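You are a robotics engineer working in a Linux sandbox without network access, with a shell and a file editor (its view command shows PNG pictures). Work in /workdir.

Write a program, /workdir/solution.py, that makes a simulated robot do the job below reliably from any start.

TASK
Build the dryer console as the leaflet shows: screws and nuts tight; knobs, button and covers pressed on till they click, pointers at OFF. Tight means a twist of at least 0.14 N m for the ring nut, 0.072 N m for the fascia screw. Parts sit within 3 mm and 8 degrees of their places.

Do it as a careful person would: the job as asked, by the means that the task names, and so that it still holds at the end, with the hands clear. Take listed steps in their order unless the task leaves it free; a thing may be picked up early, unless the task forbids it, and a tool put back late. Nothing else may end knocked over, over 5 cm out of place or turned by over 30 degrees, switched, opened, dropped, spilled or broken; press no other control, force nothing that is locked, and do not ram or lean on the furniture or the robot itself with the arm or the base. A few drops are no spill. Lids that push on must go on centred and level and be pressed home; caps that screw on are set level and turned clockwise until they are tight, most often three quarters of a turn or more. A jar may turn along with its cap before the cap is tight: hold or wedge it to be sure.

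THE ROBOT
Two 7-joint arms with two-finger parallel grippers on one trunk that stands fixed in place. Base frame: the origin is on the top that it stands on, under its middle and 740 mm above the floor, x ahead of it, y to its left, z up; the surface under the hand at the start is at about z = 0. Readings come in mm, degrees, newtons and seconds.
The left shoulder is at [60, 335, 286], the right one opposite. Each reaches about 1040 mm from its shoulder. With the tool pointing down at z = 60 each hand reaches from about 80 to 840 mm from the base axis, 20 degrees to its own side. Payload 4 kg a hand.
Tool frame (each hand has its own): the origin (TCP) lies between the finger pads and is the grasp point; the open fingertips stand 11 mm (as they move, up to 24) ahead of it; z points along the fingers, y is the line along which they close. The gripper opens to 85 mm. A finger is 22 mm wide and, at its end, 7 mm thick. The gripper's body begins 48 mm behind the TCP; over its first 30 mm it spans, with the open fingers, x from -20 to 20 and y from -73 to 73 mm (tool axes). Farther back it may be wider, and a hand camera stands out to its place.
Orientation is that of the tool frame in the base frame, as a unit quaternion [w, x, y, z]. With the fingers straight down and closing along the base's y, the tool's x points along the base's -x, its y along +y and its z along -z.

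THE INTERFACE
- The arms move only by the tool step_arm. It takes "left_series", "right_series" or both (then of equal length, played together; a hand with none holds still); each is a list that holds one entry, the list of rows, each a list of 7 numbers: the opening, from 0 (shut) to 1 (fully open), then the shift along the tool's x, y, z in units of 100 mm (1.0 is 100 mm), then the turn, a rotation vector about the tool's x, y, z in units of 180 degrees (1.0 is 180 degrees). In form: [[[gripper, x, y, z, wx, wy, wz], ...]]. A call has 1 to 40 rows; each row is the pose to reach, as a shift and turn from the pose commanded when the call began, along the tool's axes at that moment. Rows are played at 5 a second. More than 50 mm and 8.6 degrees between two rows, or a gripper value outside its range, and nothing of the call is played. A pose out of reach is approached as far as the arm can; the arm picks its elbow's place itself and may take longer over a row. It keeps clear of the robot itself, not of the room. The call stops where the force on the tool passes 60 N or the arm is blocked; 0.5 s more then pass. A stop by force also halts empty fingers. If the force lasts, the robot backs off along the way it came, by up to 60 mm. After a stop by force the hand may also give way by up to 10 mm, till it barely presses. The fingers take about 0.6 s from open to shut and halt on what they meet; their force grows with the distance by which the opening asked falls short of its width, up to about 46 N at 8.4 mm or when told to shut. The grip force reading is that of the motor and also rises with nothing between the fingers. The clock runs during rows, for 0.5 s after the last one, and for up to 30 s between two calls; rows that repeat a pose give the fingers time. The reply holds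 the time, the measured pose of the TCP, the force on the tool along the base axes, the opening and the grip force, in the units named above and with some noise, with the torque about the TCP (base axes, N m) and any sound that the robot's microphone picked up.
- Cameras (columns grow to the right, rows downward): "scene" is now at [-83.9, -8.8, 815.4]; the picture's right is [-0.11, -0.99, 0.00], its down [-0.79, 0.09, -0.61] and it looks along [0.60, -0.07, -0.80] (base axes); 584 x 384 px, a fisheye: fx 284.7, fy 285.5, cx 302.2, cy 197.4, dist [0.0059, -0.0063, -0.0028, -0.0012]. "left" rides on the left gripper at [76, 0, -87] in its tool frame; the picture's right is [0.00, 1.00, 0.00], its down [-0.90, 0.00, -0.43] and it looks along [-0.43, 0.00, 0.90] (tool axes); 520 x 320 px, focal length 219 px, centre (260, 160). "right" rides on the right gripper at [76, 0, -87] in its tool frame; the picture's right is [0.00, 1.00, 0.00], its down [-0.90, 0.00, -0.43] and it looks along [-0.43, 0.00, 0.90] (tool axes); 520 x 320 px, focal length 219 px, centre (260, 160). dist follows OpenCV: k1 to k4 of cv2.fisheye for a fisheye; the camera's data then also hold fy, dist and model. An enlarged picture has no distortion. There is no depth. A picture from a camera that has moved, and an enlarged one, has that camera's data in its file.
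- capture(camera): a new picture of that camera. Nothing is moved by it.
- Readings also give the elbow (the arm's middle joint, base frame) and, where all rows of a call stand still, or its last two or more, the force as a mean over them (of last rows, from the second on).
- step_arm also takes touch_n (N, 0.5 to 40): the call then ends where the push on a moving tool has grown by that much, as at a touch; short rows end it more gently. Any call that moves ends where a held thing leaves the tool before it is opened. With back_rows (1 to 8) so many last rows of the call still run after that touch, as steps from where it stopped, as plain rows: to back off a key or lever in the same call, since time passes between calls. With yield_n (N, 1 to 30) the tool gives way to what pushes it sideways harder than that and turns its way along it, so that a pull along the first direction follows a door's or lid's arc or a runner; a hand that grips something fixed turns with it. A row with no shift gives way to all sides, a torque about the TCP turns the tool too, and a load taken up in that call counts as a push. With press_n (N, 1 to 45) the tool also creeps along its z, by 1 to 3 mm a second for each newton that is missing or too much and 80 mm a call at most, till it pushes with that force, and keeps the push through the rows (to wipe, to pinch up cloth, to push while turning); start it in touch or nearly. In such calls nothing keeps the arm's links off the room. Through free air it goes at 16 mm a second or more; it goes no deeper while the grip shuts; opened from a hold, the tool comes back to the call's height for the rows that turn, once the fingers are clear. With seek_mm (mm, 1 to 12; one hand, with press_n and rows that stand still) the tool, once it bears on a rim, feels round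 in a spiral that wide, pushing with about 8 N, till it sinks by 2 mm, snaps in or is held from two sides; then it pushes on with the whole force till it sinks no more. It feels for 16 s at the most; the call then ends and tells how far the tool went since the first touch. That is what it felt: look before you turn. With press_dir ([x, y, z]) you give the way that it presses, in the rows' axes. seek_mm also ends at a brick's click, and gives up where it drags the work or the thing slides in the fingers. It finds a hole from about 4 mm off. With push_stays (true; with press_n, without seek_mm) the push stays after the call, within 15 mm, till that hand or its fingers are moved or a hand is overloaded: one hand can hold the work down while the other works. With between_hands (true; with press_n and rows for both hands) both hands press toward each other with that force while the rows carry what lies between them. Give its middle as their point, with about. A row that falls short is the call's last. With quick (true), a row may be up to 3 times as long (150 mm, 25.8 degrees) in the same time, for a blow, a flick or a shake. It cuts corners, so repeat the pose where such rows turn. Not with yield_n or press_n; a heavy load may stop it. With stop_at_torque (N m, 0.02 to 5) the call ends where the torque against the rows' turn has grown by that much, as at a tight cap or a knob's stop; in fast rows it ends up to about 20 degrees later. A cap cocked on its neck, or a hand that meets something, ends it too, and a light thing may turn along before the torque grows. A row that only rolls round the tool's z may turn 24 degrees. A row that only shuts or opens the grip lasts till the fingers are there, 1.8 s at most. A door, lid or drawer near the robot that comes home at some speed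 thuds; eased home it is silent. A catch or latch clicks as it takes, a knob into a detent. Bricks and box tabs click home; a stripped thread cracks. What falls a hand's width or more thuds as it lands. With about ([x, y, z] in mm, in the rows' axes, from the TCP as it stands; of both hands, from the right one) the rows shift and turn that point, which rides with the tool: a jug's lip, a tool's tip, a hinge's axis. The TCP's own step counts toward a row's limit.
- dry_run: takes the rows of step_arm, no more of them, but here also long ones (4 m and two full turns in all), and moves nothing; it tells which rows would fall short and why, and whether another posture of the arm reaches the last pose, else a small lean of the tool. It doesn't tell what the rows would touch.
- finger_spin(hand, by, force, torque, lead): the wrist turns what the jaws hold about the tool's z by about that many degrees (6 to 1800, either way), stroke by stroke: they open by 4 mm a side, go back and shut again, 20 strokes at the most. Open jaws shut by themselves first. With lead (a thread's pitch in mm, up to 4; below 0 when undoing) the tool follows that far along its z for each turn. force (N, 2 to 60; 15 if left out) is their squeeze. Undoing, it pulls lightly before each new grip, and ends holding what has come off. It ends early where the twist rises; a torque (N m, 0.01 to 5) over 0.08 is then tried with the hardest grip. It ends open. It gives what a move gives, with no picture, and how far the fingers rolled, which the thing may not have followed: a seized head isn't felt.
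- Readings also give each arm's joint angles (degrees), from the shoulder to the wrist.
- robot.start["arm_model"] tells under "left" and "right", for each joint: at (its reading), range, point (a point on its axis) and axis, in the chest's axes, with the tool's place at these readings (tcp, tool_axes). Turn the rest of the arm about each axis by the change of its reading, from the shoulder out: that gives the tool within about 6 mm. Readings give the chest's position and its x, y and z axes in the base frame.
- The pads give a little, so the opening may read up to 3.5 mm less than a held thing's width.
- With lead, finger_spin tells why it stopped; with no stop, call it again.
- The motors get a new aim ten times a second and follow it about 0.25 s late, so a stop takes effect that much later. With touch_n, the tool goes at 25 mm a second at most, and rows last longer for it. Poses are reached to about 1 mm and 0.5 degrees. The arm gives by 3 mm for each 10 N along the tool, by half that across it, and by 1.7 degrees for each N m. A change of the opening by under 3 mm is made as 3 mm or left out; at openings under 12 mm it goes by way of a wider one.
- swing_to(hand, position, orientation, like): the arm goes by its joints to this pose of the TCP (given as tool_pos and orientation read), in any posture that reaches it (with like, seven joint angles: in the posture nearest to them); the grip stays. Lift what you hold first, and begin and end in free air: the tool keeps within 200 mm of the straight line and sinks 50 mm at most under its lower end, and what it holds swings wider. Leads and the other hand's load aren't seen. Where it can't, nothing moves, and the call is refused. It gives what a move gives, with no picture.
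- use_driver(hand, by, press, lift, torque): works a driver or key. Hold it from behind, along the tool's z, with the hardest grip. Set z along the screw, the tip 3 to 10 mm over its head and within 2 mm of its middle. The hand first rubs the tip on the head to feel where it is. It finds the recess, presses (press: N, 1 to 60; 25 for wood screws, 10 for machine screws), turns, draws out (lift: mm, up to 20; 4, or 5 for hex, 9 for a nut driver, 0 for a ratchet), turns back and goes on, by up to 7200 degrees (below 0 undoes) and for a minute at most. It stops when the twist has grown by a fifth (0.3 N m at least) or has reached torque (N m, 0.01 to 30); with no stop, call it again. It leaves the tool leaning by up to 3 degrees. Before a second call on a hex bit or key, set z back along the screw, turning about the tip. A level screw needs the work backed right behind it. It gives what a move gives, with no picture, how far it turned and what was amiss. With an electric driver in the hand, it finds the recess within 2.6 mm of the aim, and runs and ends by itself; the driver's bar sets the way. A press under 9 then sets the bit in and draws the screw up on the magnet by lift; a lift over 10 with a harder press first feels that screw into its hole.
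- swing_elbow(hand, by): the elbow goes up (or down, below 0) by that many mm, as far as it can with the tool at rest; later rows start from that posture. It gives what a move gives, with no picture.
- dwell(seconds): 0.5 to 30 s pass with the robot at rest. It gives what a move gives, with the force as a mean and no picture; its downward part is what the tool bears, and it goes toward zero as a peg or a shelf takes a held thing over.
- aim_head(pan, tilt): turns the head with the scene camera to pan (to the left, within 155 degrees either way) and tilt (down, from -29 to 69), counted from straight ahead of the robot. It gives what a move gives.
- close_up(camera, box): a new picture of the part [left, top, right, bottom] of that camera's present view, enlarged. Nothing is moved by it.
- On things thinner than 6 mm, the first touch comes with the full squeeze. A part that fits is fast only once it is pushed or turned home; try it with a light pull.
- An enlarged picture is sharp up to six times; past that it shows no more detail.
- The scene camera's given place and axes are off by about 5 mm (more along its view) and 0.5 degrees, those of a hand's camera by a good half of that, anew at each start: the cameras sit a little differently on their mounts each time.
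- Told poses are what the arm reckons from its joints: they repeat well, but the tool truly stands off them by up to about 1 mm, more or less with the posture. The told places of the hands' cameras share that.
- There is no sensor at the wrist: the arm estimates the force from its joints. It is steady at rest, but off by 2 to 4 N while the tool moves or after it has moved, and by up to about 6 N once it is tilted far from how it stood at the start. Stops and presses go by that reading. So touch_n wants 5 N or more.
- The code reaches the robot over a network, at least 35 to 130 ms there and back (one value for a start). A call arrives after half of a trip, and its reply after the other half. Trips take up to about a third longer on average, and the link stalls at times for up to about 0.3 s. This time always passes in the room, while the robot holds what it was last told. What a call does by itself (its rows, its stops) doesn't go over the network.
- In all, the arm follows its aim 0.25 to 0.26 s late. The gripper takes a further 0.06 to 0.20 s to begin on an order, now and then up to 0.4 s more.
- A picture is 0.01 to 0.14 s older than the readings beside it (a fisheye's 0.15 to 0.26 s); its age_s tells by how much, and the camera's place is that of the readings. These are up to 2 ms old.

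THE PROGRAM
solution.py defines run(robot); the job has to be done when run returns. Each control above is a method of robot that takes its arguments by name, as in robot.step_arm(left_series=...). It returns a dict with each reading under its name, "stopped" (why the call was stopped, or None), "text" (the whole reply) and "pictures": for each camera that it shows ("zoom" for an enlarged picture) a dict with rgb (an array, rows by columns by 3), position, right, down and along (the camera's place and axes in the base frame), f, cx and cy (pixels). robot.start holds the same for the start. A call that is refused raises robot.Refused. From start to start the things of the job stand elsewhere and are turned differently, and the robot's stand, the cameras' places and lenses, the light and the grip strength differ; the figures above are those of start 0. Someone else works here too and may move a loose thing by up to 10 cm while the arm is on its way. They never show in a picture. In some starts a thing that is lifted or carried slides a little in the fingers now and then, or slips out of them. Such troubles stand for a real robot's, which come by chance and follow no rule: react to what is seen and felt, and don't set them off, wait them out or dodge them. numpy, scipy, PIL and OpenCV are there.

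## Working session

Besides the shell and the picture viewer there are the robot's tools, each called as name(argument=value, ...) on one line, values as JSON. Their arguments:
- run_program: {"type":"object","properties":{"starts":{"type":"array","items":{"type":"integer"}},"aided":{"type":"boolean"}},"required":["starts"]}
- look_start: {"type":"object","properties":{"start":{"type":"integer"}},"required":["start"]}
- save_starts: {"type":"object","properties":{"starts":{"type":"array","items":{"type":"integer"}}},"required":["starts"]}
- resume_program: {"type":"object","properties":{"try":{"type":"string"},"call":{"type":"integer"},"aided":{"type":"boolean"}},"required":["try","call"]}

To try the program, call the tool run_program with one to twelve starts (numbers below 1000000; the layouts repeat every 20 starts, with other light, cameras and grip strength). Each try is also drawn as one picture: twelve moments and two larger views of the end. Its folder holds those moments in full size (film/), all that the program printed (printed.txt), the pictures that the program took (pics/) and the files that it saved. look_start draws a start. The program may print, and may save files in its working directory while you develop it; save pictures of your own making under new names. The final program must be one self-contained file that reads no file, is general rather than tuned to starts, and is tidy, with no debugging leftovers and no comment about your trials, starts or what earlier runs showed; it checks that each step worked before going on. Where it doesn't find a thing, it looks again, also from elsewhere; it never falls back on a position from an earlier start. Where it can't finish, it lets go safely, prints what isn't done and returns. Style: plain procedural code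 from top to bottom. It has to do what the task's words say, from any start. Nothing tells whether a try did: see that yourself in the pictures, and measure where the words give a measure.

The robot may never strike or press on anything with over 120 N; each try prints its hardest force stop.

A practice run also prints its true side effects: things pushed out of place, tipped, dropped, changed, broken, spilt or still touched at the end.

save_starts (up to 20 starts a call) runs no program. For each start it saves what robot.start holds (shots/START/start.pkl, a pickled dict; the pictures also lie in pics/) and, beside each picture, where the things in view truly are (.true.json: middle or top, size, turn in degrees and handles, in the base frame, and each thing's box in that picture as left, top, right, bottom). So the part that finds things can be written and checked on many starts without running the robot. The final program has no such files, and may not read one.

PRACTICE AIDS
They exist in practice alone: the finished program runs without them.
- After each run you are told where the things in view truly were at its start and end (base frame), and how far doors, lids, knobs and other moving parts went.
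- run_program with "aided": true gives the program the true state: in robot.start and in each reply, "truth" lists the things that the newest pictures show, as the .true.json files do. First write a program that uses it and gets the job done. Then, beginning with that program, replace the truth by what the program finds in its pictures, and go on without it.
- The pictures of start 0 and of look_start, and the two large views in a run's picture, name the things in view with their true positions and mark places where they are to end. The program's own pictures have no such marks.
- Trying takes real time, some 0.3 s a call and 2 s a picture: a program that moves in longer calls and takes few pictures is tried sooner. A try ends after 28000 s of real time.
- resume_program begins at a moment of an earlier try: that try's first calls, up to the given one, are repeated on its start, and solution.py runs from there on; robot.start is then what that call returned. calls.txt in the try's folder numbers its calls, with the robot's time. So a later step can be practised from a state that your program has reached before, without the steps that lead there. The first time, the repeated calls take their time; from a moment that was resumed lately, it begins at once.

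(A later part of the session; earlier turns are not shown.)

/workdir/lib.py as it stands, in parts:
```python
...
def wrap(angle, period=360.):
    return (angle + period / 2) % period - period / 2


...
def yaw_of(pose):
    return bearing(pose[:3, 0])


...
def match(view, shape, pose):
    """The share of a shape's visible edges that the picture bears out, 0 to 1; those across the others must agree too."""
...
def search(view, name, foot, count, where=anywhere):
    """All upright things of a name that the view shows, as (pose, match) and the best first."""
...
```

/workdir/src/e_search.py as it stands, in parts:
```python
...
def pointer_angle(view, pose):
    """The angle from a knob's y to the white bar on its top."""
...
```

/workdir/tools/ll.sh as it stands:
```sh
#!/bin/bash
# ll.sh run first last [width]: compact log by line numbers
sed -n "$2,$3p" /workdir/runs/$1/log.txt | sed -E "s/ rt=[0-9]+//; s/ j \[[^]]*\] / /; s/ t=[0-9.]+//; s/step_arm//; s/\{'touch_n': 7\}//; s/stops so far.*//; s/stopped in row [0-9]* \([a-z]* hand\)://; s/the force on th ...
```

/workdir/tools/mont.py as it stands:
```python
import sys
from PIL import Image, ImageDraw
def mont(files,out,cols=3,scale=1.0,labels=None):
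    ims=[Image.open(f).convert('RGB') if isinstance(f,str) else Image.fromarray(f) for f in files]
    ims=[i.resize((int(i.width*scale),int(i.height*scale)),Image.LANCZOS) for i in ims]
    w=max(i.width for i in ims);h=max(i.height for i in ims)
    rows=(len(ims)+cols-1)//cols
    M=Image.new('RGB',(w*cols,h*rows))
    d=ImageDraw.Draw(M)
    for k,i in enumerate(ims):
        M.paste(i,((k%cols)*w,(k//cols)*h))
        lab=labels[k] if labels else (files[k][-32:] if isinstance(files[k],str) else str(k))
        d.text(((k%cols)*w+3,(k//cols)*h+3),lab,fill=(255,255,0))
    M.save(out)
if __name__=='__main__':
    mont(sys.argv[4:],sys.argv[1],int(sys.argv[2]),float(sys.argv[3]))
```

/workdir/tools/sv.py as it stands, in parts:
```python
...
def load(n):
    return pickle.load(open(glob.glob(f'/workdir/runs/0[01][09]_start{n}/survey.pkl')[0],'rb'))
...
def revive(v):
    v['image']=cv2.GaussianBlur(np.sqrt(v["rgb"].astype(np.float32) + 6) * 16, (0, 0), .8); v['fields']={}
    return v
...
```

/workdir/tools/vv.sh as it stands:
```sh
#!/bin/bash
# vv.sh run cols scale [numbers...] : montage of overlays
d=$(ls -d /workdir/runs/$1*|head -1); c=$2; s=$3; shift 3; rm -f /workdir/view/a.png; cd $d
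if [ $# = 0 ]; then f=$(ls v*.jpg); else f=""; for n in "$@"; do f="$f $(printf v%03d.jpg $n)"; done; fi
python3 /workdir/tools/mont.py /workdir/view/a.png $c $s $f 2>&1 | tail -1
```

```bash
cd /workdir && tools/vv.sh 041_start77 3 0.85 97 100 101 103 104 105 106 109 112; cat src/d_vision.py
```

```text
# ---------------------------------------------------------------- pictures

def camera_pose(picture):
    u, _, v = np.linalg.svd(np.c_[picture["right"], picture["down"], picture["along"]])
    pose = shift(*picture["position"])
    pose[:3, :3] = u @ v
    return pose


def make_view(picture, hand):
    """A picture with the measured pose of its camera; covers lists what stands in the way."""
    pose = camera_pose(picture) @ inverse(MOUNT[hand]["told"])
    return dict(rgb=picture["rgb"], f=picture["f"], centre=np.array([picture["cx"], picture["cy"]]), tool=pose,
                camera=pose @ MOUNT[hand]["true"], covers=[(pose, solid(gripper_blocks(opening(hand))))],
                image=cv2.GaussianBlur(np.sqrt(picture["rgb"].astype(np.float32) + 6) * 16, (0, 0), .8), fields={})


def snap(robot, hand, target, zoom):
    """A picture from a hand's camera, enlarged round a point in the room."""
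    point = carry(inverse(tool(hand) @ MOUNT[hand]["true"]), target)
    size, half = MOUNT[hand]["size"], MOUNT[hand]["size"] / 2 / zoom
    middle = np.clip(point[:2] / max(point[2], 1) * MOUNT[hand]["f"] + size / 2, half, size - half)
    reply = robot.close_up(camera=hand, box=np.r_[middle - half, middle + half].round().tolist())
    return make_view(reply["pictures"]["zoom"], hand)


def panorama(robot, hand):
    """The camera's whole view at twice its size: four enlarged quarters, each given the whole view's exposure."""
    whole = robot.capture(camera=hand)["pictures"][hand]["rgb"].astype(np.float32)
    w, h = (MOUNT[hand]["size"] / 2).astype(int).tolist()
    rgb, tiles = np.zeros((4 * h, 4 * w, 3), np.uint8), []
    for x, y in ((0, 0), (w, 0), (0, h), (w, h)):
        tiles.append(robot.close_up(camera=hand, box=[x, y, x + w, y + h])["pictures"]["zoom"])
        small, quarter = cv2.resize(tiles[-1]["rgb"], (w, h), interpolation=cv2.INTER_AREA), whole[y:y + h, x:x + w]
        unclipped = np.maximum(small, quarter).max(2) <= max(240, np.percentile(np.maximum(small, quarter), 30))
        gain = np.median((quarter[unclipped] + 1) / (small[unclipped] + 1.), axis=0)
        rgb[2 * y:2 * y + 2 * h, 2 * x:2 * x + 2 * w] = np.clip(tiles[-1]["rgb"] * gain, 0, 255)
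    return make_view(dict(tiles[0], rgb=rgb), hand)


def project(view, points):
    seen = carry(inverse(view["camera"]), points)
    return seen[..., :2] / np.maximum(seen[..., 2:], 1) * view["f"] + view["centre"]


def sample(image, pixels, kind=cv2.INTER_LINEAR):
    return cv2.remap(image, (pixels - .5).astype(np.float32), None, kind)


def scale_at(view, pose):
    """Pixels for each mm."""
    return view["f"] / max(carry(inverse(view["camera"]), pose[:3, 3])[2], 60)


def hidden(points, eye, shape, inset=.4):
    ray = eye - points
    ray[abs(ray) < 1e-9] = 1e-9
    result = np.zeros(len(points), bool)
    for block in shape["blocks"]:
        a, b = (np.array(block[0::2]) + inset - points) / ray, (np.array(block[1::2]) - inset - points) / ray
        result |= np.maximum(np.minimum(a, b).max(1), 0) < np.minimum(np.maximum(a, b).min(1), 1)
    for x, y, r, z0, z1 in shape["drums"]:
        span = np.sort(np.clip((np.array([z0 + inset, z1 - inset]) - points[:, 2:]) / ray[:, 2:], 0, 1))
        offset = points[:, :2] - [x, y]
        nearest = np.clip(-(offset * ray[:, :2]).sum(1) / (ray[:, :2] ** 2).sum(1), span[:, 0], span[:, 1])
        result |= (span[:, 1] > span[:, 0]) & (np.linalg.norm(offset + nearest[:, None] * ray[:, :2], axis=1) < r - inset)
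    return result


def in_sight(view, points, border=5):
    pixels = project(view, points)
    result = (pixels > border).all(1) & (pixels < np.array(view["rgb"].shape[1::-1]) - border).all(1)
    for pose, shape in view["covers"]:
        back = inverse(pose @ shape["rest"])
        result &= ~hidden(carry(back, points), carry(back, view["camera"][:3, 3]), shape, -.3)
    return result


def outline(shape, eye):
    """The edges of a shape that face an eye, with the flanks of its drums."""
    edges = [shape["edges"]]
    for x, y, r, z0, z1 in shape["drums"]:
        spread = np.arccos(min(r / np.hypot(eye[0] - x, eye[1] - y), 1.))
        for a in np.arctan2(eye[1] - y, eye[0] - x) + np.array([-spread, spread]):
            foot = np.array([x + r * np.cos(a), y + r * np.sin(a), 0])
            edges.append(line(foot + [0, 0, z0], foot + [0, 0, z1], min(2., r / 3), .6))
    edges = np.vstack(edges)
    return edges[~hidden(edges[:, :3], eye, shape)]


def visible_edges(view, shape, pose):
    """Points of the shape that the view shows, with their pixels and the edges' normals there."""
    edges = outline(shape, carry(inverse(pose @ shape["rest"]), view["camera"][:3, 3]))
    edges = np.c_[carry(shape["rest"], edges[:, :3]), edges[:, 3:] @ shape["rest"][:3, :3].T]
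    edges = edges[in_sight(view, carry(pose, edges[:, :3]))]
    pixels = project(view, carry(pose, edges[:, :3]))
    along = project(view, carry(pose, edges[:, :3] + .1 * edges[:, 3:])) - pixels
    normals = along[:, ::-1] * [-1, 1] / (np.linalg.norm(along, axis=1, keepdims=True) + 1e-12)
    new = view["is_new"](pixels, normals) if "is_new" in view else slice(None)
    return edges[new, :3], pixels[new], normals[new]


def apart_from(view, known, reach):
    """The view in which edges don't count that run within so many pixels of those of known things."""
    def marks(pixels, normals):
        return np.c_[pixels / reach, 1.5 * doubled(normals)]

    tree = cKDTree(np.vstack([marks(*visible_edges(view | dict(covers=[]), shape, pose)[1:]) for pose, shape in known]))
    return view | dict(covers=view["covers"][:1] + known, is_new=lambda *edges: tree.query(marks(*edges), distance_upper_bound=1)[0] > 1)


def doubled(normals):
    return np.stack([normals[..., 0] ** 2 - normals[..., 1] ** 2, 2 * normals[..., 0] * normals[..., 1]], -1)


def edge_field(image):
    """Thin edges, each pixel a vector of up to unit length at twice the angle of the edge's normal."""
    gx, gy = (cv2.Sobel(image, cv2.CV_32F, *order, scale=1 / 8) for order in ((1, 0), (0, 1)))
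    field = np.dstack([(gx * gx - gy * gy).sum(2), 2 * (gx * gy).sum(2)])
    power = np.linalg.norm(field, axis=2) + 1e-6
    angle = np.arctan2(field[..., 1], field[..., 0]) / 2
    grid, normal = np.dstack(np.indices(power.shape)[::-1]) + .5, np.dstack([np.cos(angle), np.sin(angle)])
    crest = (power >= sample(power, grid + normal)) & (power > sample(power, grid - normal))
    return field * (crest * np.clip((np.sqrt(power) - 1.5) / 4, 0, 1) / power)[..., None].astype(np.float32)


def spread(field, blur):
    return cv2.GaussianBlur(field, (0, 0), blur) * np.float32(2.5 * blur)


def field_of(view, blur):
    fields = view["fields"]
    if 0 not in fields:
        fields[0] = edge_field(view["image"])
    if blur not in fields:
        fields[blur] = spread(fields[0], blur)
    return fields[blur]


# ---------------------------------------------------------------- fitting shapes to pictures

def match(view, shape, pose):
    """The share of a shape's visible edges that the picture bears out, 0 to 1; those across the others must agree too."""
    _, pixels, normals = visible_edges(view, shape, pose)
    if len(pixels) < 15:
        return 0.
    blur = float(np.clip(np.round(.4 * scale_at(view, pose), 1), 1., 2.))
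    directions = doubled(normals)
    agreement = np.clip((sample(field_of(view, blur), pixels[None])[0] * directions).sum(1), 0, 1)
    alike = directions[::4] @ directions.T
    across = agreement[alike[(alike > .9).sum(1).argmax()] < .5]
    return float(min(agreement.mean(), 1.7 * across.sum() / max(len(across), 6)))


def explore(sights, pose, sigma, count=900, blurs=(1., .6, .4)):
    """The best of many poses that are drawn round the given one, sigma being their spread."""
    best, width = np.zeros(6), np.array(sigma, float)
    for blur_mm in blurs:
        trials = best + np.vstack([np.zeros(6), RANDOM.normal(size=(count, 6)) * width])
        turns = Rotation.from_rotvec(trials[:, 3:], degrees=True).as_matrix()
        score = -.002 * ((trials / sigma) ** 2).sum(1)
        for view, shape in sights:
            points, _, normals = visible_edges(view, shape, pose @ as_pose(best))
            if len(points) < 15:
                continue
            chosen = RANDOM.permutation(len(points))[:250]
            pixels = project(view, carry(pose, points[chosen] @ turns.transpose(0, 2, 1) + trials[:, None, :3]))
            blur = float(max(1., np.round(blur_mm * scale_at(view, pose @ shift(*points.mean(0))))))
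            agreement = (sample(field_of(view, blur), pixels) * doubled(normals[chosen])).sum(2)
            score += np.clip(agreement, -.3, 1).mean(1) / len(sights)
        best, width, count = trials[score.argmax()], width * .35, 900
    return pose @ as_pose(best)


def nearest_edges(view, pixels, normals, reach):
    """How far along each normal the picture has an edge, and how sure that is."""
    steps = np.arange(-np.ceil(reach) - 1, np.ceil(reach) + 1.1, .5)
    across = pixels[:, None] + steps[:, None] * normals[:, None]
    profile = sum(sample(view["image"], across + side * normals[:, None, ::-1] * [1, -1], cv2.INTER_CUBIC)
                  for side in (-1.5, 0, 1.5)) / 3
    slope = np.linalg.norm(profile[:, 2:] - profile[:, :-2], axis=2)
    before, here, after = slope[:, :-2], slope[:, 1:-1], slope[:, 2:]
    peaks = here * ((here >= after) & (here > before))
    index = np.arange(len(pixels)), (np.sqrt(peaks) * np.exp(-(steps[2:-2] / reach) ** 2)).argmax(1)
    bend = np.minimum(before[index] - 2 * here[index] + after[index], -1e-6)
    return steps[2:-2][index[1]] + np.clip(.25 * (before - after)[index] / bend, -.5, .5), np.clip((peaks[index] - 2) / 6, 0, 1)


def refine(sights, pose, prior, sigma, reaches=(1.2, .8, .5, .5), noise=.3):
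    """Least squares on the edges of (view, shape) pairs, with a pull toward the prior pose."""
    nudges = [as_pose(.01 * row) for row in np.eye(6)]
    for reach in reaches:
        slopes, errors, weights, limits = [np.zeros((0, 6))], [[]], [[]], [[]]
        for view, shape in sights:
            points, pixels, normals = visible_edges(view, shape, pose)
            if len(points) < 8:
                continue
            scale = scale_at(view, pose @ shift(*points.mean(0)))
            reach_px = max(reach * scale, 1.5)
            offsets, sure = nearest_edges(view, pixels, normals, reach_px)
            moved = [((project(view, carry(pose @ nudge, points)) - pixels) * normals).sum(1) for nudge in nudges]
            slopes.append(np.transpose(moved) / .01 / scale)
            errors.append(offsets / scale)
            weights.append(sure / noise ** 2)
            limits.append(np.full(len(points), .35 * reach_px / scale))
        slopes, errors, weights, limits = map(np.concatenate, (slopes, errors, weights, limits))
        pull, drift, change = np.array(sigma, float) ** -2, as_vector(inverse(prior) @ pose), np.zeros(6)
        for _ in range(6):
            trust = weights / (1 + ((errors - slopes @ change) / limits) ** 2)
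            change = np.linalg.solve(slopes.T @ (slopes * trust[:, None]) + np.diag(pull), slopes.T @ (trust * errors) - pull * drift)
        pose = pose @ as_pose(change)
    return pose


def fit(view, shape, prior, sigma, axes=None):
    """The pose of a shape that stands near the prior one, and how well it matches; sigma is along and about the axes."""
    axes = prior if axes is None else axes
    offset = inverse(axes) @ prior
    sights = [(view, shape | dict(rest=offset @ shape["rest"]))]
    blurs = (1., .6, .4) if max(sigma[:3]) < 3.5 else (2.5, 1.5, 1., .6, .4)
    pose = refine(sights, explore(sights, axes, sigma, 300 * len(blurs), blurs), axes, sigma)
    return pose @ offset, match(*sights[0], pose)


def match_of(result):
    return result[1]


def finger_sight(robot, hand, width, zoom):
    """A picture of the fingertips, and their outline in the frame of the camera as it is told."""
    width = set_grip(robot, hand, width, 2) if abs(width - opening(hand)) > 1 else opening(hand)
    view = snap(robot, hand, carry(tool(hand), [0, 0, tip_length(width) - 8]), zoom)
    view.update(camera=np.eye(4), covers=[])
    edges, back = finger_shape(width)["edges"], inverse(MOUNT[hand]["told"])
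    return view, make_shape([np.c_[carry(back, edges[:, :3]), edges[:, 3:] @ back[:3, :3].T]])


def fit_fingers(sights):
    """The error in a camera's mounting, and how well the fingers' outline then matches."""
    results = []
    for depth in (-7, 0, 7):
        error = explore(sights, shift(z=depth), [2.5, 2.5, 3.5, .01, .01, .01], 6000, (.5, .3, .2))
        error = refine(sights, error, np.eye(4), [2, 2, 4, .3, .3, .3], (.6, .5, .3, .2, .2), .1)
        results.append((error, min(match(view, shape, error) for view, shape in sights)))
    return max(results, key=match_of)


def mount_as_told(robot, hand):
    picture = robot.start["pictures"][hand]
    told = inverse(tool(hand)) @ camera_pose(picture)
    told[:3, :3] = (turn(y=-25.5) @ turn(z=90))[:3, :3]
    MOUNT[hand] = dict(told=told, true=told, f=picture["f"], size=np.array(picture["rgb"].shape[1::-1], float))


def calibrate(robot, hand):
    """Measures how the camera sits on its hand, from the outline of the hand's own fingers."""
    for attempt in range(4):
        error, quality = fit_fingers([finger_sight(robot, hand, 85, 2.6), finger_sight(robot, hand, 30, 5.)])
        if quality > .55:
            MOUNT[hand]["true"] = MOUNT[hand]["told"] @ inverse(error)
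            return
        move(robot, hand, shift(x=40) @ tool(hand) @ turn(z=20))
    raise Trouble(f"the {hand} camera doesn't show its fingers")
```

View /workdir/view/a.png

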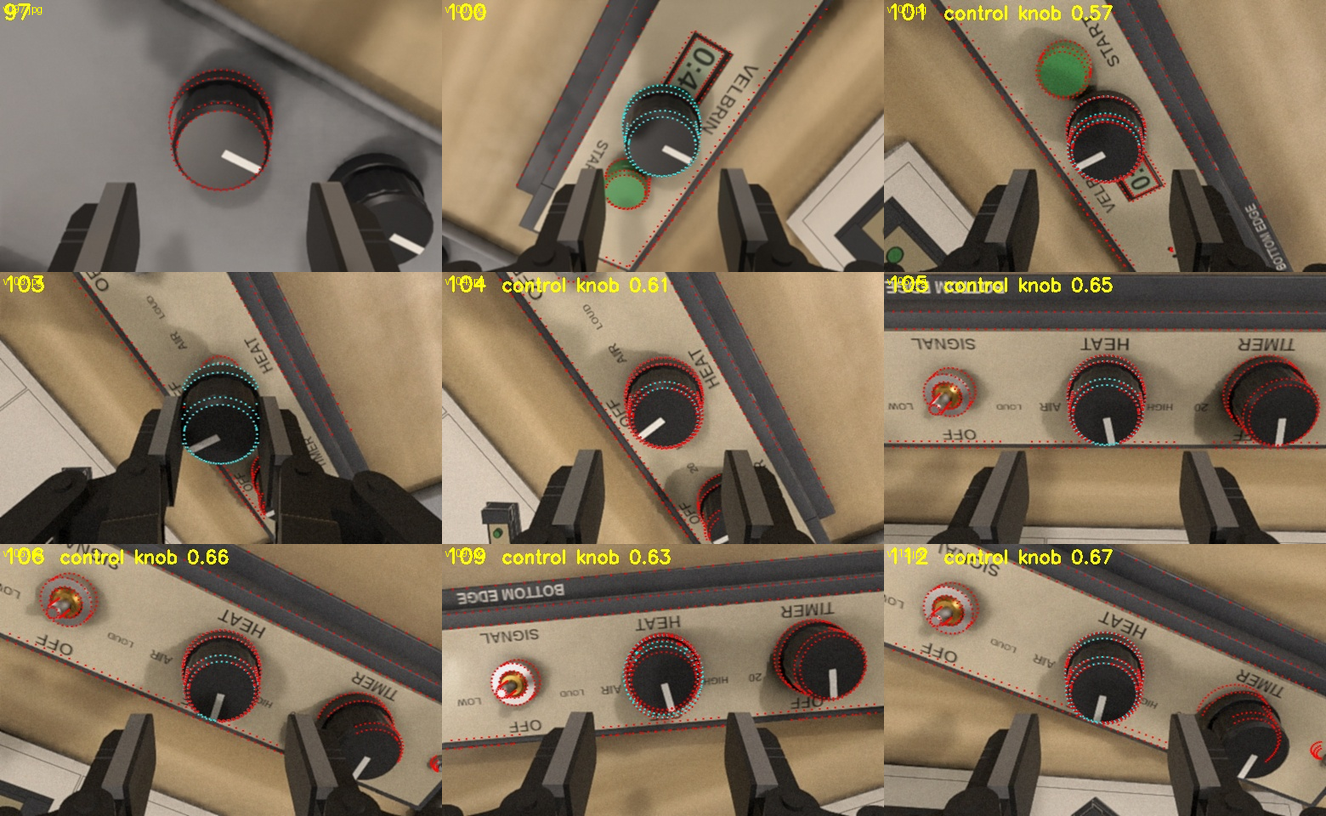

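```bash
cd /workdir && grep -n "def \|^[A-Z_]* =" src/e_search.py; sed -n '/^def pointed/,/^def /p;/^def fit_part/,/^def /p' src/e_search.py | head -70
```

```text
6:COLOURS = {"white": (.9, 1.22, .78, 1.08, 1.05, 9), "blue": (0, .97, 1.12, 9, 0, 9), "green": (0, .95, 0, .86, 0, 9),
11:def coloured(rgb, colour, light=None):
18:def light_of(view):
22:def colour_share(view, shape, pose, light=None):
29:def on_plane(view, pixels, z):
35:def from_above(view, z, cell):
54:def stamp(points, values, cell, radius):
62:def anywhere(_):
66:def candidates(view, shape, foot, count, where):
89:def middle_of(name, pose):
93:def tab_share(view, name, pose):
101:def pointer_angle(view, pose):
111:def fit_part(view, name, prior, sigma, axes=None):
122:def search(view, name, foot, count, where=anywhere):
133:def search_leaflet(view):
147:def peaks(score, least, count, spacing):
156:def specks(view, z, cell, colour=None):
171:def resting(name, attitude):
176:def evidence(view, shape, pose, blur, offsets):
187:def fit_leaning(view, name, prior):
191:def fit_tumbled(view, name, point, levels):
211:def search_fallen_fascia(view):
222:def screw_outline(view, pose, z, cell, radius):
233:def fit_lying_screw(view, point, level, pull):
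def fit_part(view, name, prior, sigma, axes=None):
    """Like fit, with the part's tab or pointer turned to where the picture shows it."""
    pose, quality = fit(view, SHAPES[name], prior, sigma, axes)
    if name in TAB_Y:
        turns = np.arange(0, 360, SHAPES[name]["period"])
        pose = max((pose @ turn(z=yaw) for yaw in turns), key=lambda turned: tab_share(view, name, turned))
    if name == "control knob":
        pose = pose @ turn(z=pointer_angle(view, pose))
    return pose, quality


def search(view, name, foot, count, where=anywhere):
```

```bash
cd /workdir && sed -n 101,110p src/e_search.py; cat > /tmp/k1.py <<'EOF'
import sys,time,os,re; sys.path.insert(0,'/workdir/tools')
from sv import *
for d in sorted(glob.glob('/workdir/runs/041_*')):
    lines=open(d+'/log.txt').read().split('\n'); out=[]; seen=set(); step=None; last=''
    for l in lines:
        m=re.match(r'== step (\d+)',l)
        if m:
            step=int(m[1])
            if 13<=step<=15: out.append('|')
        if re.match(r'\d+ t=',l): last=l.split()[3].split('<')[0]
        if 'heard:snap' in l and 13<=step<=15: out.append('S')
        if last=='feel_down' and 'feel_down<lower' in l and 13<=step<=15: out.append('.')
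        m=re.match(r'\s+fit (v\d+) control knob',l)
        if m and 13<=step<=15 and m[1] not in seen:
            seen.add(m[1]); v=revive(pickle.load(open(f'{d}/{m[1]}.pkl','rb')))
            ks=[f for f in v['fits'] if f[0]=='control knob']; hs=[f for f in v['fits'] if f[0]=='housing']
            if not hs: continue
            p=max(ks,key=lambda f:f[5])[4]
            out.append(f"{last[0]}{wrap(yaw_of(p)+pointer_angle(v,p)-yaw_of(hs[0][4])):.0f}")
    print(d[-2:],' '.join(out)[:260])
EOF
python3 /tmp/k1.py
```

```text
def pointer_angle(view, pose):
    """The angle from a knob's y to the white bar on its top."""
    angles, radii = np.meshgrid(np.radians(np.arange(360.)), np.arange(5, 12.5, .5))
    spots = np.dstack([-radii * np.sin(angles), radii * np.cos(angles), 26 + 0 * radii])
    light = np.median(sample(view["image"], project(view, carry(pose, spots))).sum(2), axis=0)
    near = abs(wrap(np.arange(360.) - light.argmax())) < 25
    weights = np.maximum(light - (light.max() + np.median(light)) / 2, 0) * near
    return np.degrees(np.angle(weights @ np.exp(1j * angles[0])))


63 | t0 f1 . . . r2 S p1 | t3 f2 . r2 S p1 | t1 f1 . r1 S p1
64 | t1 f1 . r-0 S p0 | t1 f1 . . . . . r-1 S p-3 | t1 f0 . . . . . r-1 S p-1
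65 | t-0 f-1 . . . r0 S p-0 | t1 f1 . r0 S p-0 | t-0 f-1 . r0 t2 t2 f1 . r0 S p-1
67 | t-1 f-1 . r0 t2 t-1 f1 . r-0 S p-1 | t1 f1 . . . . r0 S p0 | t2 f1 . r1 S p1
68 | t-2 f-1 . r-1 t1 t0 f0 . r0 S p-1 | t-1 f-1 . r2 S p2 | t-2 f-1 . r1 S p0
69 | t0 f1 . . . . . r-2 S p-3 | t-0 f1 . . . r2 S p1 | t0 f1 . r-0 S p-1
70 | t-1 f-1 . r0 t3 t0 f1 . r2 S p1 | t-1 f-1 . r1 S p1 | t-1 f-1 . r-0 S p1
71 | t0 f1 . r3 t3 t-0 f-0 . . . r1 S p-0 | t0 f1 . r-0 S p-1 | t1 f1 . r0 S p-0
73 | t0 f1 . r-1 S p0 | t2 f1 . . r-1 S p-1 | t-1 f-1 . r-1 S p-2
74 | t-2 f-1 . . . r-1 S p0 | t-0 f-1 . . . r1 S p0 | t-1 f-1 . . . r-5 S p-3
75 | t-2 f-1 . r1 t2 t2 f-0 . r0 S p-1 | t2 f1 . . . . r2 S p6 | t0 f1 . . . . r1 S p2
77 | t-2 f-2 . r-2 t-1 t0 f1 . . . r4 S p3 | t-0 f0 . r1 t1 t2 f2 . . . . r9 S p11 t11 t1 t1 t10 t0 t-5 t12 t-0 t-0 t11 t-1 t-2 t10 t-2 t-3 t8 t9 t11 t-1 t1 t8 t7 t9 t-6 t-6 t-14 t-17 t8 t-6 t-1 t18 t-0 t111 t-4 t-85 t-0 f-1 . . . . r3 t-3 t-1 t-0 t-0 t-0 t-0 t-1
```

```bash
cd /workdir && cat > /tmp/k2.py <<'EOF'
import sys,time,os,re,glob
import numpy as np
lo,hi=int(sys.argv[1]),int(sys.argv[2])
for d in sorted(glob.glob('/workdir/runs/041_*')+glob.glob('/workdir/runs/038_*')):
    lines=open(d+'/log.txt').read().split('\n'); out=[]; step=-1
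    for l in lines:
        m=re.match(r'== step (\d+)',l)
        if m: step=int(m[1])
        if not lo<=step<=hi: continue
        m=re.search(r'\[([-\d.]+), ([-\d.]+), ([-\d.]+)\] F \[([-\d.]+), ([-\d.]+), ([-\d.]+)\]',l)
        if not m: continue
        p=np.array(m.groups(),float)
        if 'feel_down<line_up' in l: p0=p; out.append('|')
        if 'feel_down<lower' in l: out.append(f"({p[0]-p0[0]:.1f},{p[1]-p0[1]:.1f}){p0[2]-p[2]:.0f}")
    print(d[-2:],' '.join(out)[:330])
EOF
python3 /tmp/k2.py 13 15
```

```text
40 | (0.9,-0.2)6 | (-0.1,-0.4)23 | (0.0,-0.3)23 | (-0.6,-1.0)22
41 
42 | (-0.2,-0.2)14 (0.9,-0.5)14 (-1.0,-0.2)14 (0.2,0.8)13 (-0.6,-0.5)24 | (-0.4,-0.5)24 | (-0.3,-0.4)14 (1.4,-0.1)13 (-1.2,-0.3)14 (0.6,1.6)12 (0.2,-1.2)14
43 | (0.7,-0.6)14 (2.0,0.1)13 (0.1,-0.8)14 (0.9,0.4)14 | (0.9,0.6)14 (2.8,0.8)13 (0.2,0.7)24 | (0.4,-0.4)25
44 | (-0.2,0.3)23 | (0.2,-0.2)14 (1.7,0.5)12 (0.0,-0.2)23 | (0.6,-1.7)23
45 | (0.7,-1.6)15 (1.2,-1.4)14 (-0.2,-1.3)24 | (-0.1,-0.9)15 (0.6,-0.2)14 (-1.0,-0.8)24 | (-0.5,-0.3)5 | (0.6,-0.8)24
46 
47 | (0.5,-1.9)6 | (-0.9,-1.4)26 | (-0.2,-0.6)23 | (-1.3,-0.4)25
48 | (0.9,-0.5)5 | (-0.3,0.6)14 (0.8,0.5)13 (-0.8,0.2)23 | (0.8,0.0)14 (2.0,0.2)13 (-0.1,0.3)14 (0.6,0.7)23 | (-0.5,-0.1)24
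49 | (1.7,0.1)13 (2.2,0.2)13 (0.4,0.6)14 (0.9,1.3)14 | (0.6,-0.1)13 (2.0,-0.3)12 (-0.8,-0.2)23 | (-0.5,-0.8)24
50 | (-0.8,0.0)6 | (0.1,0.2)15 (0.3,0.3)14 (-1.4,0.5)14 (-0.5,0.9)14 | (1.2,0.2)24 | (0.9,-0.1)23
52 
63 | (0.6,-0.2)15 (0.6,0.5)14 (-0.7,-0.1)24 | (-1.0,-0.3)25 | (-0.5,-1.0)24
64 | (0.4,0.0)25 | (0.2,0.2)14 (1.3,0.4)15 (-1.7,0.7)13 (0.1,2.9)13 (0.5,-0.5)25 | (-0.1,0.2)16 (0.6,0.7)16 (-0.6,0.4)16 (0.4,1.8)15 (0.1,-0.1)26
65 | (0.8,-0.7)16 (2.1,-0.4)15 (0.0,-0.1)25 | (-0.4,-1.1)25 | (1.0,-1.5)5 | (-0.2,-0.1)26
67 | (0.9,-1.6)7 | (-1.3,-1.4)25 | (0.3,-0.2)16 (1.7,-0.6)13 (0.0,-0.5)14 (0.2,-0.2)23 | (-0.4,-0.2)23
68 | (0.3,-1.9)6 | (-1.0,0.7)24 | (-0.4,0.4)24 | (-0.7,-0.3)23
69 | (0.6,-0.1)14 (1.8,0.8)13 (-0.5,0.2)14 (0.8,1.4)13 (0.9,-0.6)22 | (0.2,-0.5)15 (1.7,-0.7)14 (-0.3,-0.3)24 | (0.1,0.6)23
70 | (1.1,-0.4)6 | (-0.2,-0.8)24 | (0.6,0.2)25 | (0.7,0.0)24
71 | (0.8,-0.4)7 | (0.2,-0.3)13 (1.1,-0.3)13 (-0.6,-0.9)22 | (-0.4,-1.0)24 | (-0.8,-0.4)25
73 | (0.2,-0.2)24 | (0.7,-0.9)14 (0.7,-0.8)23 | (0.1,-0.3)26
74 | (1.1,1.2)15 (2.7,0.4)14 (0.0,0.3)25 | (0.3,-1.1)14 (2.0,-0.5)13 (-0.2,-1.1)24 | (-0.1,-1.0)15 (0.9,-0.6)15 (-0.5,-1.2)23
75 | (0.2,-0.2)6 | (-0.2,0.0)24 | (-1.2,0.2)14 (0.4,1.2)14 (-1.9,0.1)14 (-0.7,1.5)14 | (-1.8,2.0)14 (-0.2,1.5)14 (-2.3,1.0)15 (-0.7,1.4)16
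77 | (0.3,-0.1)6 | (-0.8,-1.4)16 (0.6,-1.1)16 (-0.7,-2.0)26 | (0.1,-1.8)7 | (-1.0,-0.4)14 (0.6,0.1)13 (-1.5,-0.7)14 (0.0,0.3)14 | (-0.2,-1.3)6 (0.7,-0.9)6 (-1.6,-1.6)6 (-0.3,-0.3)6 | (1.2,-2.0)8 (3.0,-0.7)7 (0.8,-1.8)8 (2.9,-0.5)7 (0.9,-2.3)9 (3.2,-0.2)7 (0.0,-2.3)17 | (1.0,-0.7)11 (2.8,-2.0)11 (-0.6,-1.0)16 (0.0,-0.7)17 | (1.9,-1.
```

```bash
cd /workdir && for r in 64 67 68 69; do echo "--- $r"; for n in $(grep -n "MISHAP" runs/041_start$r/log.txt | cut -d: -f1); do tools/ll.sh 041_start$r $((n-7)) $((n+12)) 150 | grep -v "SURVEY" | head -14; echo ..; done; done
```

```text
--- 64
206 travel<hand_over r 13 [435.3, -463.5, 97.0] F [0.1, -1.8, 2.6] w 18.4 0.0 
 fit v044 housing q=0.69 [ 471.6 -255.1 0.2 -0. 0. 80.2] 
 fit v044 screw q=0.73 [ 435.8 -464.1 27.7 -0. -0. 80.2] 
== step 8 screw call 207
 plan right w 26.5 lean 0 hand [284. -15. 25. 114. 0. -0.] target [146. 0. 40. 0. -76. 0.] 0.4s
208 travel<approach r 17 [282.8, -15.5, 70.0] F [1.1, 0.6, 2.6] w 26.5 0.0 
 speck v045 [284. -15. 4.] q=0.00 [286.6 -22.3 1.7 -47.3 -65.2 -60.6]
!! MISHAP it isn't where it was
211 travel<travel r 13 [471.2, -414.7, 240.3] F [2.7, 0.5, 3.1] w 26.5 0.1 
 fit v046 screw q=0.19 [502.2 -45.4 32.9 -0.2 -0. 80.2] 
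 fit v047 post q=0.25 [538.9 34. 4. -0. -0. -0. ] W
 speck v047 [538. 43. 4.] q=0.29 [533.9 56.1 5.7 31.7 -71.2 40.6]
 fit v048 post q=0.15 [273.9 311.3 4. -0. 0. -0. ] W
 speck v048 [270. 307. 4.] q=0.15 [ 275.6 309. 1.7 -84.7 -37.7 -108.4]
..
--- 67
== step 12 start button call 378
 plan left w 33.6 lean 0 hand [432. 259. 32. 165. 0. 0.] target [168. 0. 40. 0. 0. 15.] 0.4s
379 travel<approach l 11 [432.7, 259.6, 77.2] F [0.5, -0.1, -0.9] w 31.9 0.0 
 fit v082 start button q=0.71 [433.1 258.5 4.2 0.1 0. 90. ] 
 plan left w 33.6 lean 0 hand [433. 258. 32. 165. 0. 0.] target [168. 0. 40. 0. 0. 15.] 0.4s
381 take l 1 [432.8, 257.9, 46.5] F [-1.5, 0.8, 1.0] w 31.9 0.1 
382 feel_down<take l 1 [433.2, 257.8, 35.7] F [-1.6, -1.1, 2.0] w 31.9 0.1 STOP touch
!! MISHAP the fingers came down on something
 plan left w 33.6 lean 0 hand [433. 258. 32. 135. 0. 0.] target [168. 0. 40. 0. 0. 45.] 0.4s
384 travel<approach l 4 [433.2, 258.2, 76.7] F [0.4, -0.8, 3.2] w 31.9 0.1 
 fit v083 start button q=0.81 [433.5 259. 4.2 0.1 0.1 90. ] 
 plan left w 33.6 lean 0 hand [433. 259. 32. 135. 0. 0.] target [168. 0. 40. 0. 0. 45.] 0.4s
386 take l 1 [434.0, 259.1, 46.3] F [-0.3, 0.3, 0.6] w 31.9 0.2 
387 feel_down<take l 1 [432.8, 259.0, 31.7] F [-0.1, 0.6, -0.7] w 31.9 0.0 
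..
 fit v101 control knob q=0.64 [ 456.9 -205.4 38.8 -0.2 0.1 87. ] W
== step 15 control knob call 491
 plan left w 43.9 lean 0 hand [505. 195. 40. 119. 0. 0.] target [-9. 0. 40. 0. 0. 0.] 0.5s
492 travel<approach l 11 [505.0, 195.8, 83.8] F [-0.5, 0.0, 0.5] w 43.5 0.1 
 fit v102 control knob q=0.00 [505.3 195.2 4. 0. -0. 88.9] 
 fit v102 control knob q=0.04 [502.5 179.2 3.1 2.7 -2.6 88.8] W
 tumbled v102 control knob [505. 195. 18.] q=0.01 [497. 173. 16.] tilt 77 col 1.00
!! MISHAP it isn't where it was
 plan left w 43.9 lean 0 hand [448. 221. 40. 162. 0. 0.] target [-9. 0. 40. 0. 0. 0.] 0.5s
501 travel<approach l 7 [447.4, 221.3, 84.0] F [-0.3, 0.6, 0.6] w 43.5 0.1 
 fit v103 control knob q=0.71 [448.2 221.2 4. 0.1 -0. 86.9] 
 plan left w 43.9 lean 0 hand [448. 221. 40. 162. 0. 0.] target [-9. 0. 40. 0. 0. 0.] 0.5s
503 take l 1 [448.3, 220.7, 57.6] F [0.5, 0.1, 0.9] w 43.5 0.1 
504 feel_down<take l 1 [448.0, 221.5, 40.2] F [-0.3, -0.6, 0.4] w 43.5 0.0 
..
--- 68
234 feel_down<stand_screw l 1 [500.9, 93.1, 54.8] F [-3.9, 5.7, 4.4] w 9.4 51.6 
235 ease_off<release l 1 [500.9, 93.0, 54.8] F [-3.8, 5.6, 4.5] w 9.4 51.9 
236 release l 3 [500.9, 93.2, 54.8] F [-2.7, 1.5, -0.2] w 17.6 0.1 
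237 release l 2 [500.9, 91.1, 98.6] F [-2.2, 1.6, -0.2] w 17.6 0.0 
 fit v053 housing q=0.56 [ 497. -135.4 -0.5 -0.1 -0.1 91.4] 
 fit v053 screw q=0.44 [492.4 77. 32.5 -0.1 -0.1 61.4] 
 fit v053 screw q=0.44 [492.7 77.4 32.8 0.2 -1.9 61.4] W
!! MISHAP it isn't where it was
241 stand_up<travel l 1 [501.2, 91.5, 150.3] F [-1.8, 1.6, -0.3] w 17.6 0.1 
242 swing<stand_up swing_to l [501.6, 91.6, 150.7] F [-1.4, 1.7, -0.8] w 17.6 0.1 
243 swing<stand_up swing_to l [501.2, 91.9, 150.1] F [-1.5, 3.1, 0.8] w 17.6 0.1 
244 swing<stand_up swing_to l [501.2, 92.0, 150.3] F [-2.1, 3.4, 0.1] w 17.6 0.0 
245 swing<stand_up swing_to l [501.6, 91.5, 150.0] F [-1.2, 3.1, -2.0] w 17.6 0.0 
 fit v054 screw q=0.81 [491.8 76.5 32.8 0.4 0.3 91.4] 
..
--- 69
224 stand_screw r 4 [476.1, -495.2, 64.8] F [-0.8, -2.0, -0.8] w 8.8 51.0 
225 feel_down<stand_screw r 1 [475.6, -494.5, 63.0] F [0.3, -2.4, 1.6] w 8.8 50.6 
226 release r 3 [475.5, -494.4, 62.8] F [-0.1, -2.4, -0.4] w 17.2 0.1 
227 release r 2 [474.7, -494.4, 107.4] F [-1.1, -1.4, -0.1] w 17.2 0.0 
 fit v048 housing q=0.65 [ 464.9 -283.6 0.3 0.1 0.1 92.6] 
 fit v048 screw q=0.24 [ 480.3 -495.4 33.2 -0.1 0.1 -102.4] 
 fit v048 screw q=0.30 [ 483.8 -491.3 31.4 -1.6 0.4 -102.4] W
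!! MISHAP it isn't where it was
 fit v049 screw q=0.34 [ 476. -493.9 33.2 0.1 0.3 92.6] 
 fit v050 post q=0.14 [258.5 -39.6 4. 0. 0. 0. ] W
 speck v050 [256. -30. 4.] q=0.65 [259.4 -41.3 1.7 -51.2 -63.2 -65.5]
 fit v051 post q=0.18 [265. -46.2 4. 0. 0. 0. ] W
 speck v051 [260. -44. 4.] q=0.65 [259.5 -41.2 1.7 -51.2 -63.2 -65.5]
 fit v052 post q=0.29 [371.3 -4.4 4. -0. -0. 0. ] W
..
 fit v070 housing q=0.75 [ 464.5 -284.6 0. 0.1 0.1 92.9] 
 fit v070 screw q=0.64 [ 475.2 -496.1 27.6 0. 0.1 92.9] 
 fit v070 screw q=0.65 [ 475.8 -496.3 27.8 -2. -1.1 92.8] W
== step 8 screw call 305
 plan left w 20.7 lean -8 hand [256. -23. 26. 282. -8. -2.] target [212. 0. 28. 0. 0. -20.] 0.0s
306 travel<approach l 16 [254.8, -16.8, 70.0] F [0.5, 0.9, -0.9] w 20.8 0.2 
 speck v071 [258. -33. 4.] q=-0.04 [245.1 -40.5 1.7 51.2 -63.2 65.5]
!! MISHAP it isn't where it was
 fit v072 screw q=0.22 [451.5 -71.7 32.9 0. 0.1 92.9] 
 fit v073 post q=0.86 [390.6 31.6 4. -0. 0. -0. ] W
 fit v074 post q=0.23 [335.3 -96.4 4. -0. -0. 0. ] W
 speck v074 [335. -98. 4.] q=0.70 [ 339.5 -101.5 1.7 -23.8 -73.3 -30.5]
 plan right w 26.5 lean 0 hand [333. -97. 25. 204. -0. -0.] target [146. 0. 40. 0. -76. 0.] 0.5s
319 travel<travel l 13 [469.7, 401.2, 240.6] F [-0.1, 0.3, -0.4] w 84.8 0.0 
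..
```

```bash
cd /workdir && n=$(grep -n "MISHAP" runs/041_start69/log.txt | head -1 | cut -d: -f1); tools/ll.sh 041_start69 $((n-24)) $((n-7)) 150; echo ...; tools/ll.sh 041_start69 $((n+12)) $((n+62)) 130 | grep -v " post "; tools/vv.sh 041_start69 3 0.85 45 46 47 48 49
```

```text
 fit v044 housing q=0.65 [ 465.6 -284.5 0.5 0. 0.1 92.5] 
211 feel_down<line_up r 1 [476.7, -495.5, 73.5] F [-2.0, -0.7, 0.3] w 9.2 50.5 
 fit v045 screw q=0.50 [ 475.7 -495.6 42. -0.1 -0.4 -102.2] 
 fit v045 screw q=0.32 [ 476. -495.5 52.5 -0.1 -0.3 -102.2] W
 fit v045 housing q=0.69 [ 465.9 -284.2 0.5 0. 0. 92.5] 
 fit v046 fascia q=0.73 [ 465.4 -283.4 33.5 0. 0. 92.8] 
 fit v046 fascia q=0.73 [ 465.4 -283.4 33.5 0. 0. 92.8] W
214 lower<stand_screw r 1 [477.4, -494.7, 72.5] F [-2.2, -0.2, 0.5] w 9.2 51.0 
215 feel_down<lower r 1 [478.0, -495.8, 68.9] F [-2.7, 0.1, 1.1] w 9.2 51.1 STOP touch
216 lower<stand_screw r 1 [477.4, -495.4, 71.4] F [-3.3, -0.1, -0.2] w 9.2 50.0 
217 lower<stand_screw r 1 [479.2, -495.0, 71.3] F [-3.0, -0.1, 0.0] w 9.2 50.4 
218 feel_down<lower r 1 [479.3, -495.1, 68.8] F [-2.5, 0.0, 1.1] w 9.2 51.0 STOP touch
219 lower<stand_screw r 1 [479.1, -495.1, 71.2] F [-2.2, -0.4, 0.5] w 9.2 51.5 
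220 lower<stand_screw r 1 [476.5, -495.1, 71.4] F [-0.5, -1.5, 0.9] w 9.2 51.3 
221 feel_down<lower r 1 [476.4, -496.4, 64.0] F [-1.0, -1.5, -1.4] w 8.8 51.3 STOP touch
222 feel_down<lower r 1 [476.5, -494.1, 63.9] F [-0.6, -2.4, -0.8] w 8.8 50.7 
 fit v047 screw q=0.72 [ 475.8 -493.8 26.5 -0. -0.4 -101.2] 
224 stand_screw r 4 [476.1, -495.2, 64.8] F [-0.8, -2.0, -0.8] w 8.8 51.0 
...
 speck v054 [ 468. -570. 4.] q=0.23 [ 460.8 -573.2 5.7 -107.9 -5.7 -138. ]
 speck v055 [ 317. -623. 4.] q=-0.55 [ 317.6 -626.8 1.7 -4. -75.9 -5.1]
 speck v056 [ 602. -120. 4.] q=0.12 [ 605.2 -140.7 1.7 -43.5 -66.9 -55.6]
 speck v057 [ 377. -655. 4.] q=-0.01 [ 380.1 -652.6 1.7 62.7 -56.4 80.2]
 speck v058 [382. -8. 4.] q=0.06 [362.2 2.4 1.7 98.4 -20.9 125.9]
 speck v059 [ 619. -535. 4.] q=0.07 [ 609.4 -539.5 1.7 110.8 -0. 141.8]
 speck v060 [ 636. -123. 4.] q=0.01 [ 633.5 -129.4 1.7 66.4 -53.8 85. ]
 speck v061 [ 624. -377. 4.] q=0.19 [ 627.7 -392.5 1.7 -51.2 -63.2 -65.5]
 speck v062 [ 492. -499. 41.] q=0.72 [ 472.4 -496.6 39.7 -98.4 -20.9 -125.9]
 SURVEY p07 [('fascia', 637, -315, 0.45), ('end cover', 757, -665, 0.52), ('ring nut', 582, 93, 0.84), ('ring nut', 649, 95, 0.84)
 plan right w 20.7 lean -8 hand [ 490. -489. 64. 204. -3. 7.] target [-212. 0. 28. 0. 0. 150.] 0.0s
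250 travel<approach r 8 [494.9, -486.6, 107.7] F [-0.3, -2.4, 1.5] w 20.8 0.1 
 fit v063 housing q=0.74 [ 464.7 -283.3 0. 0. 0.1 92.7] 
 speck v063 [ 480. -493. 42.] q=0.69 [ 473. -494.8 39.7 -101.6 -16.1 -130.1]
 plan right w 20.7 lean -8 hand [ 491. -489. 64. 198. -2. 8.] target [-212. 0. 28. 0. 0. 150.] 0.0s
252 take r 1 [494.0, -488.0, 82.9] F [-0.4, -1.8, 0.1] w 20.8 0.0 
253 feel_down<take r 1 [491.5, -489.2, 63.0] F [-1.4, 0.6, 2.7] w 20.8 0.0 STOP touch
254 take r 1 [491.6, -489.2, 63.2] F [-0.4, 0.4, 2.0] w 9.2 50.8 
255 travel<travel r 10 [465.9, -511.1, 149.4] F [-0.1, -1.1, -1.2] w 9.2 50.5 
256 swing<travel swing_to r [466.4, -510.7, 149.3] F [-0.5, -0.9, -1.5] w 9.2 50.6 
257 swing<travel swing_to r [466.4, -510.4, 149.1] F [-0.3, -1.6, 0.8] w 9.2 50.2 
258 swing<travel swing_to r [466.0, -510.3, 149.3] F [0.4, -1.2, 0.7] w 9.2 51.2 
259 swing<travel swing_to r [466.1, -510.4, 149.8] F [-0.9, -0.2, 2.0] w 9.2 50.7 
260 travel<line_up r 2 [466.8, -512.0, 86.1] F [-1.4, -0.6, 2.0] w 9.2 50.8 
 fit v064 screw q=0.59 [ 474.9 -496.3 61.2 0.4 0.2 -117.4] 
 fit v064 screw q=0.60 [ 474.3 -497.2 62.9 0.6 0.4 -117.4] W
 fit v064 housing q=0.74 [ 463.7 -283.1 -0.4 0.3 0.4 92.9] 
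262 feel_down<line_up r 1 [466.2, -509.7, 67.8] F [-1.5, -1.3, 1.5] w 9.2 51.2 
 fit v065 screw q=0.56 [ 473.8 -494.7 41.7 -1.7 -0.7 -117.3] 
 fit v065 screw q=0.58 [ 473.3 -495.5 43.3 -1.6 -0.6 -117.3] W
 fit v065 housing q=0.63 [ 463.4 -282.6 -0.6 0.3 0.3 93. ] 
 fit v066 fascia q=0.75 [ 463.1 -283.2 32.4 0.3 0.3 93.2] 
 fit v066 fascia q=0.75 [ 463.1 -283.2 32.4 0.3 0.3 93.2] W
265 lower<stand_screw r 1 [467.3, -510.4, 66.3] F [-2.0, -0.7, 1.2] w 9.2 50.7 
266 feel_down<lower r 1 [467.7, -510.6, 63.6] F [-1.2, 0.3, 1.3] w 8.8 51.0 STOP touch
267 lower<stand_screw r 1 [467.8, -510.7, 65.7] F [-2.0, 0.3, 0.4] w 8.8 51.2 
268 lower<stand_screw r 1 [468.2, -509.5, 66.8] F [-1.4, 0.2, 0.5] w 8.8 51.0 
269 feel_down<lower r 1 [468.1, -510.3, 63.9] F [-1.3, 0.6, 1.2] w 8.8 51.2 STOP touch
270 lower<stand_screw r 1 [468.1, -510.0, 65.7] F [-1.9, 1.0, 0.0] w 8.8 51.6 
271 lower<stand_screw r 1 [466.0, -510.0, 67.0] F [-1.2, 0.2, 0.7] w 8.8 51.1 
272 feel_down<lower r 1 [466.0, -510.0, 63.7] F [-1.6, -0.4, 1.1] w 8.8 51.5 STOP touch
273 lower<stand_screw r 1 [465.9, -510.2, 66.0] F [-1.5, -0.3, 0.6] w 8.8 50.9 
```

View /workdir/view/a.png

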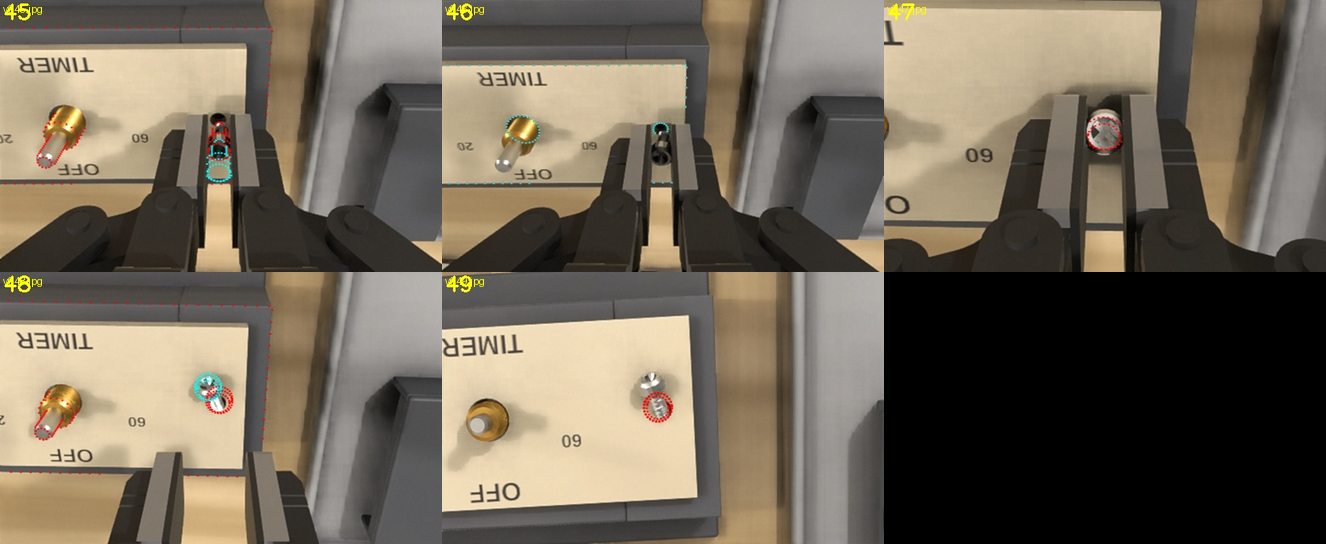

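```bash
cd /workdir && cat tools/ed.py | head -30; grep -n "see_as_set\|fitter\|fit_part" src/*.py
```

```text
def sub(p,*pairs):
    s=open('/workdir/src/'+p).read()
    for a,b in pairs:
        assert a in s,(p,a)
        s=s.replace(a,b)
    open('/workdir/src/'+p,'w').write(s)
def block(p,a,b,new):
    s=open('/workdir/src/'+p).read(); i=s.index(a); j=s.index(b,i+1) if b else len(s)
    open('/workdir/src/'+p,'w').write(s[:i]+new+s[j:])
src/e_search.py:111:def fit_part(view, name, prior, sigma, axes=None):
src/e_search.py:127:        pose, quality = max((fit_part(view, name, guess @ turn(z=yaw), shape["play"]) for yaw in turns), key=match_of)
src/e_search.py:188:    return fit_part(view, name, prior, [2, 2, 3.4, 5, 5, 4], shift(*middle_of(name, prior)))
src/g_travel.py:125:def see_part(robot, hand, part, fitter=fit_part):
src/g_travel.py:142:        results = [fitter(view, name, part["pose"], [1.5, 1.5, .3, .3, .3, spin], axes)]
src/g_travel.py:144:            pose, quality = fitter(view, name, part["pose"], [4, 4, 3, 3, 3, 3 * spin], axes)
src/g_travel.py:157:def see_as_set(robot, hand, part):
src/h_handle.py:332:    see_as_set(robot, hand, part)
src/i_job.py:70:            see_as_set(robot, hand_over(robot, part, 65, 50), part)
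src/t_a.py:6:        see_as_set(robot, "right", p)
```

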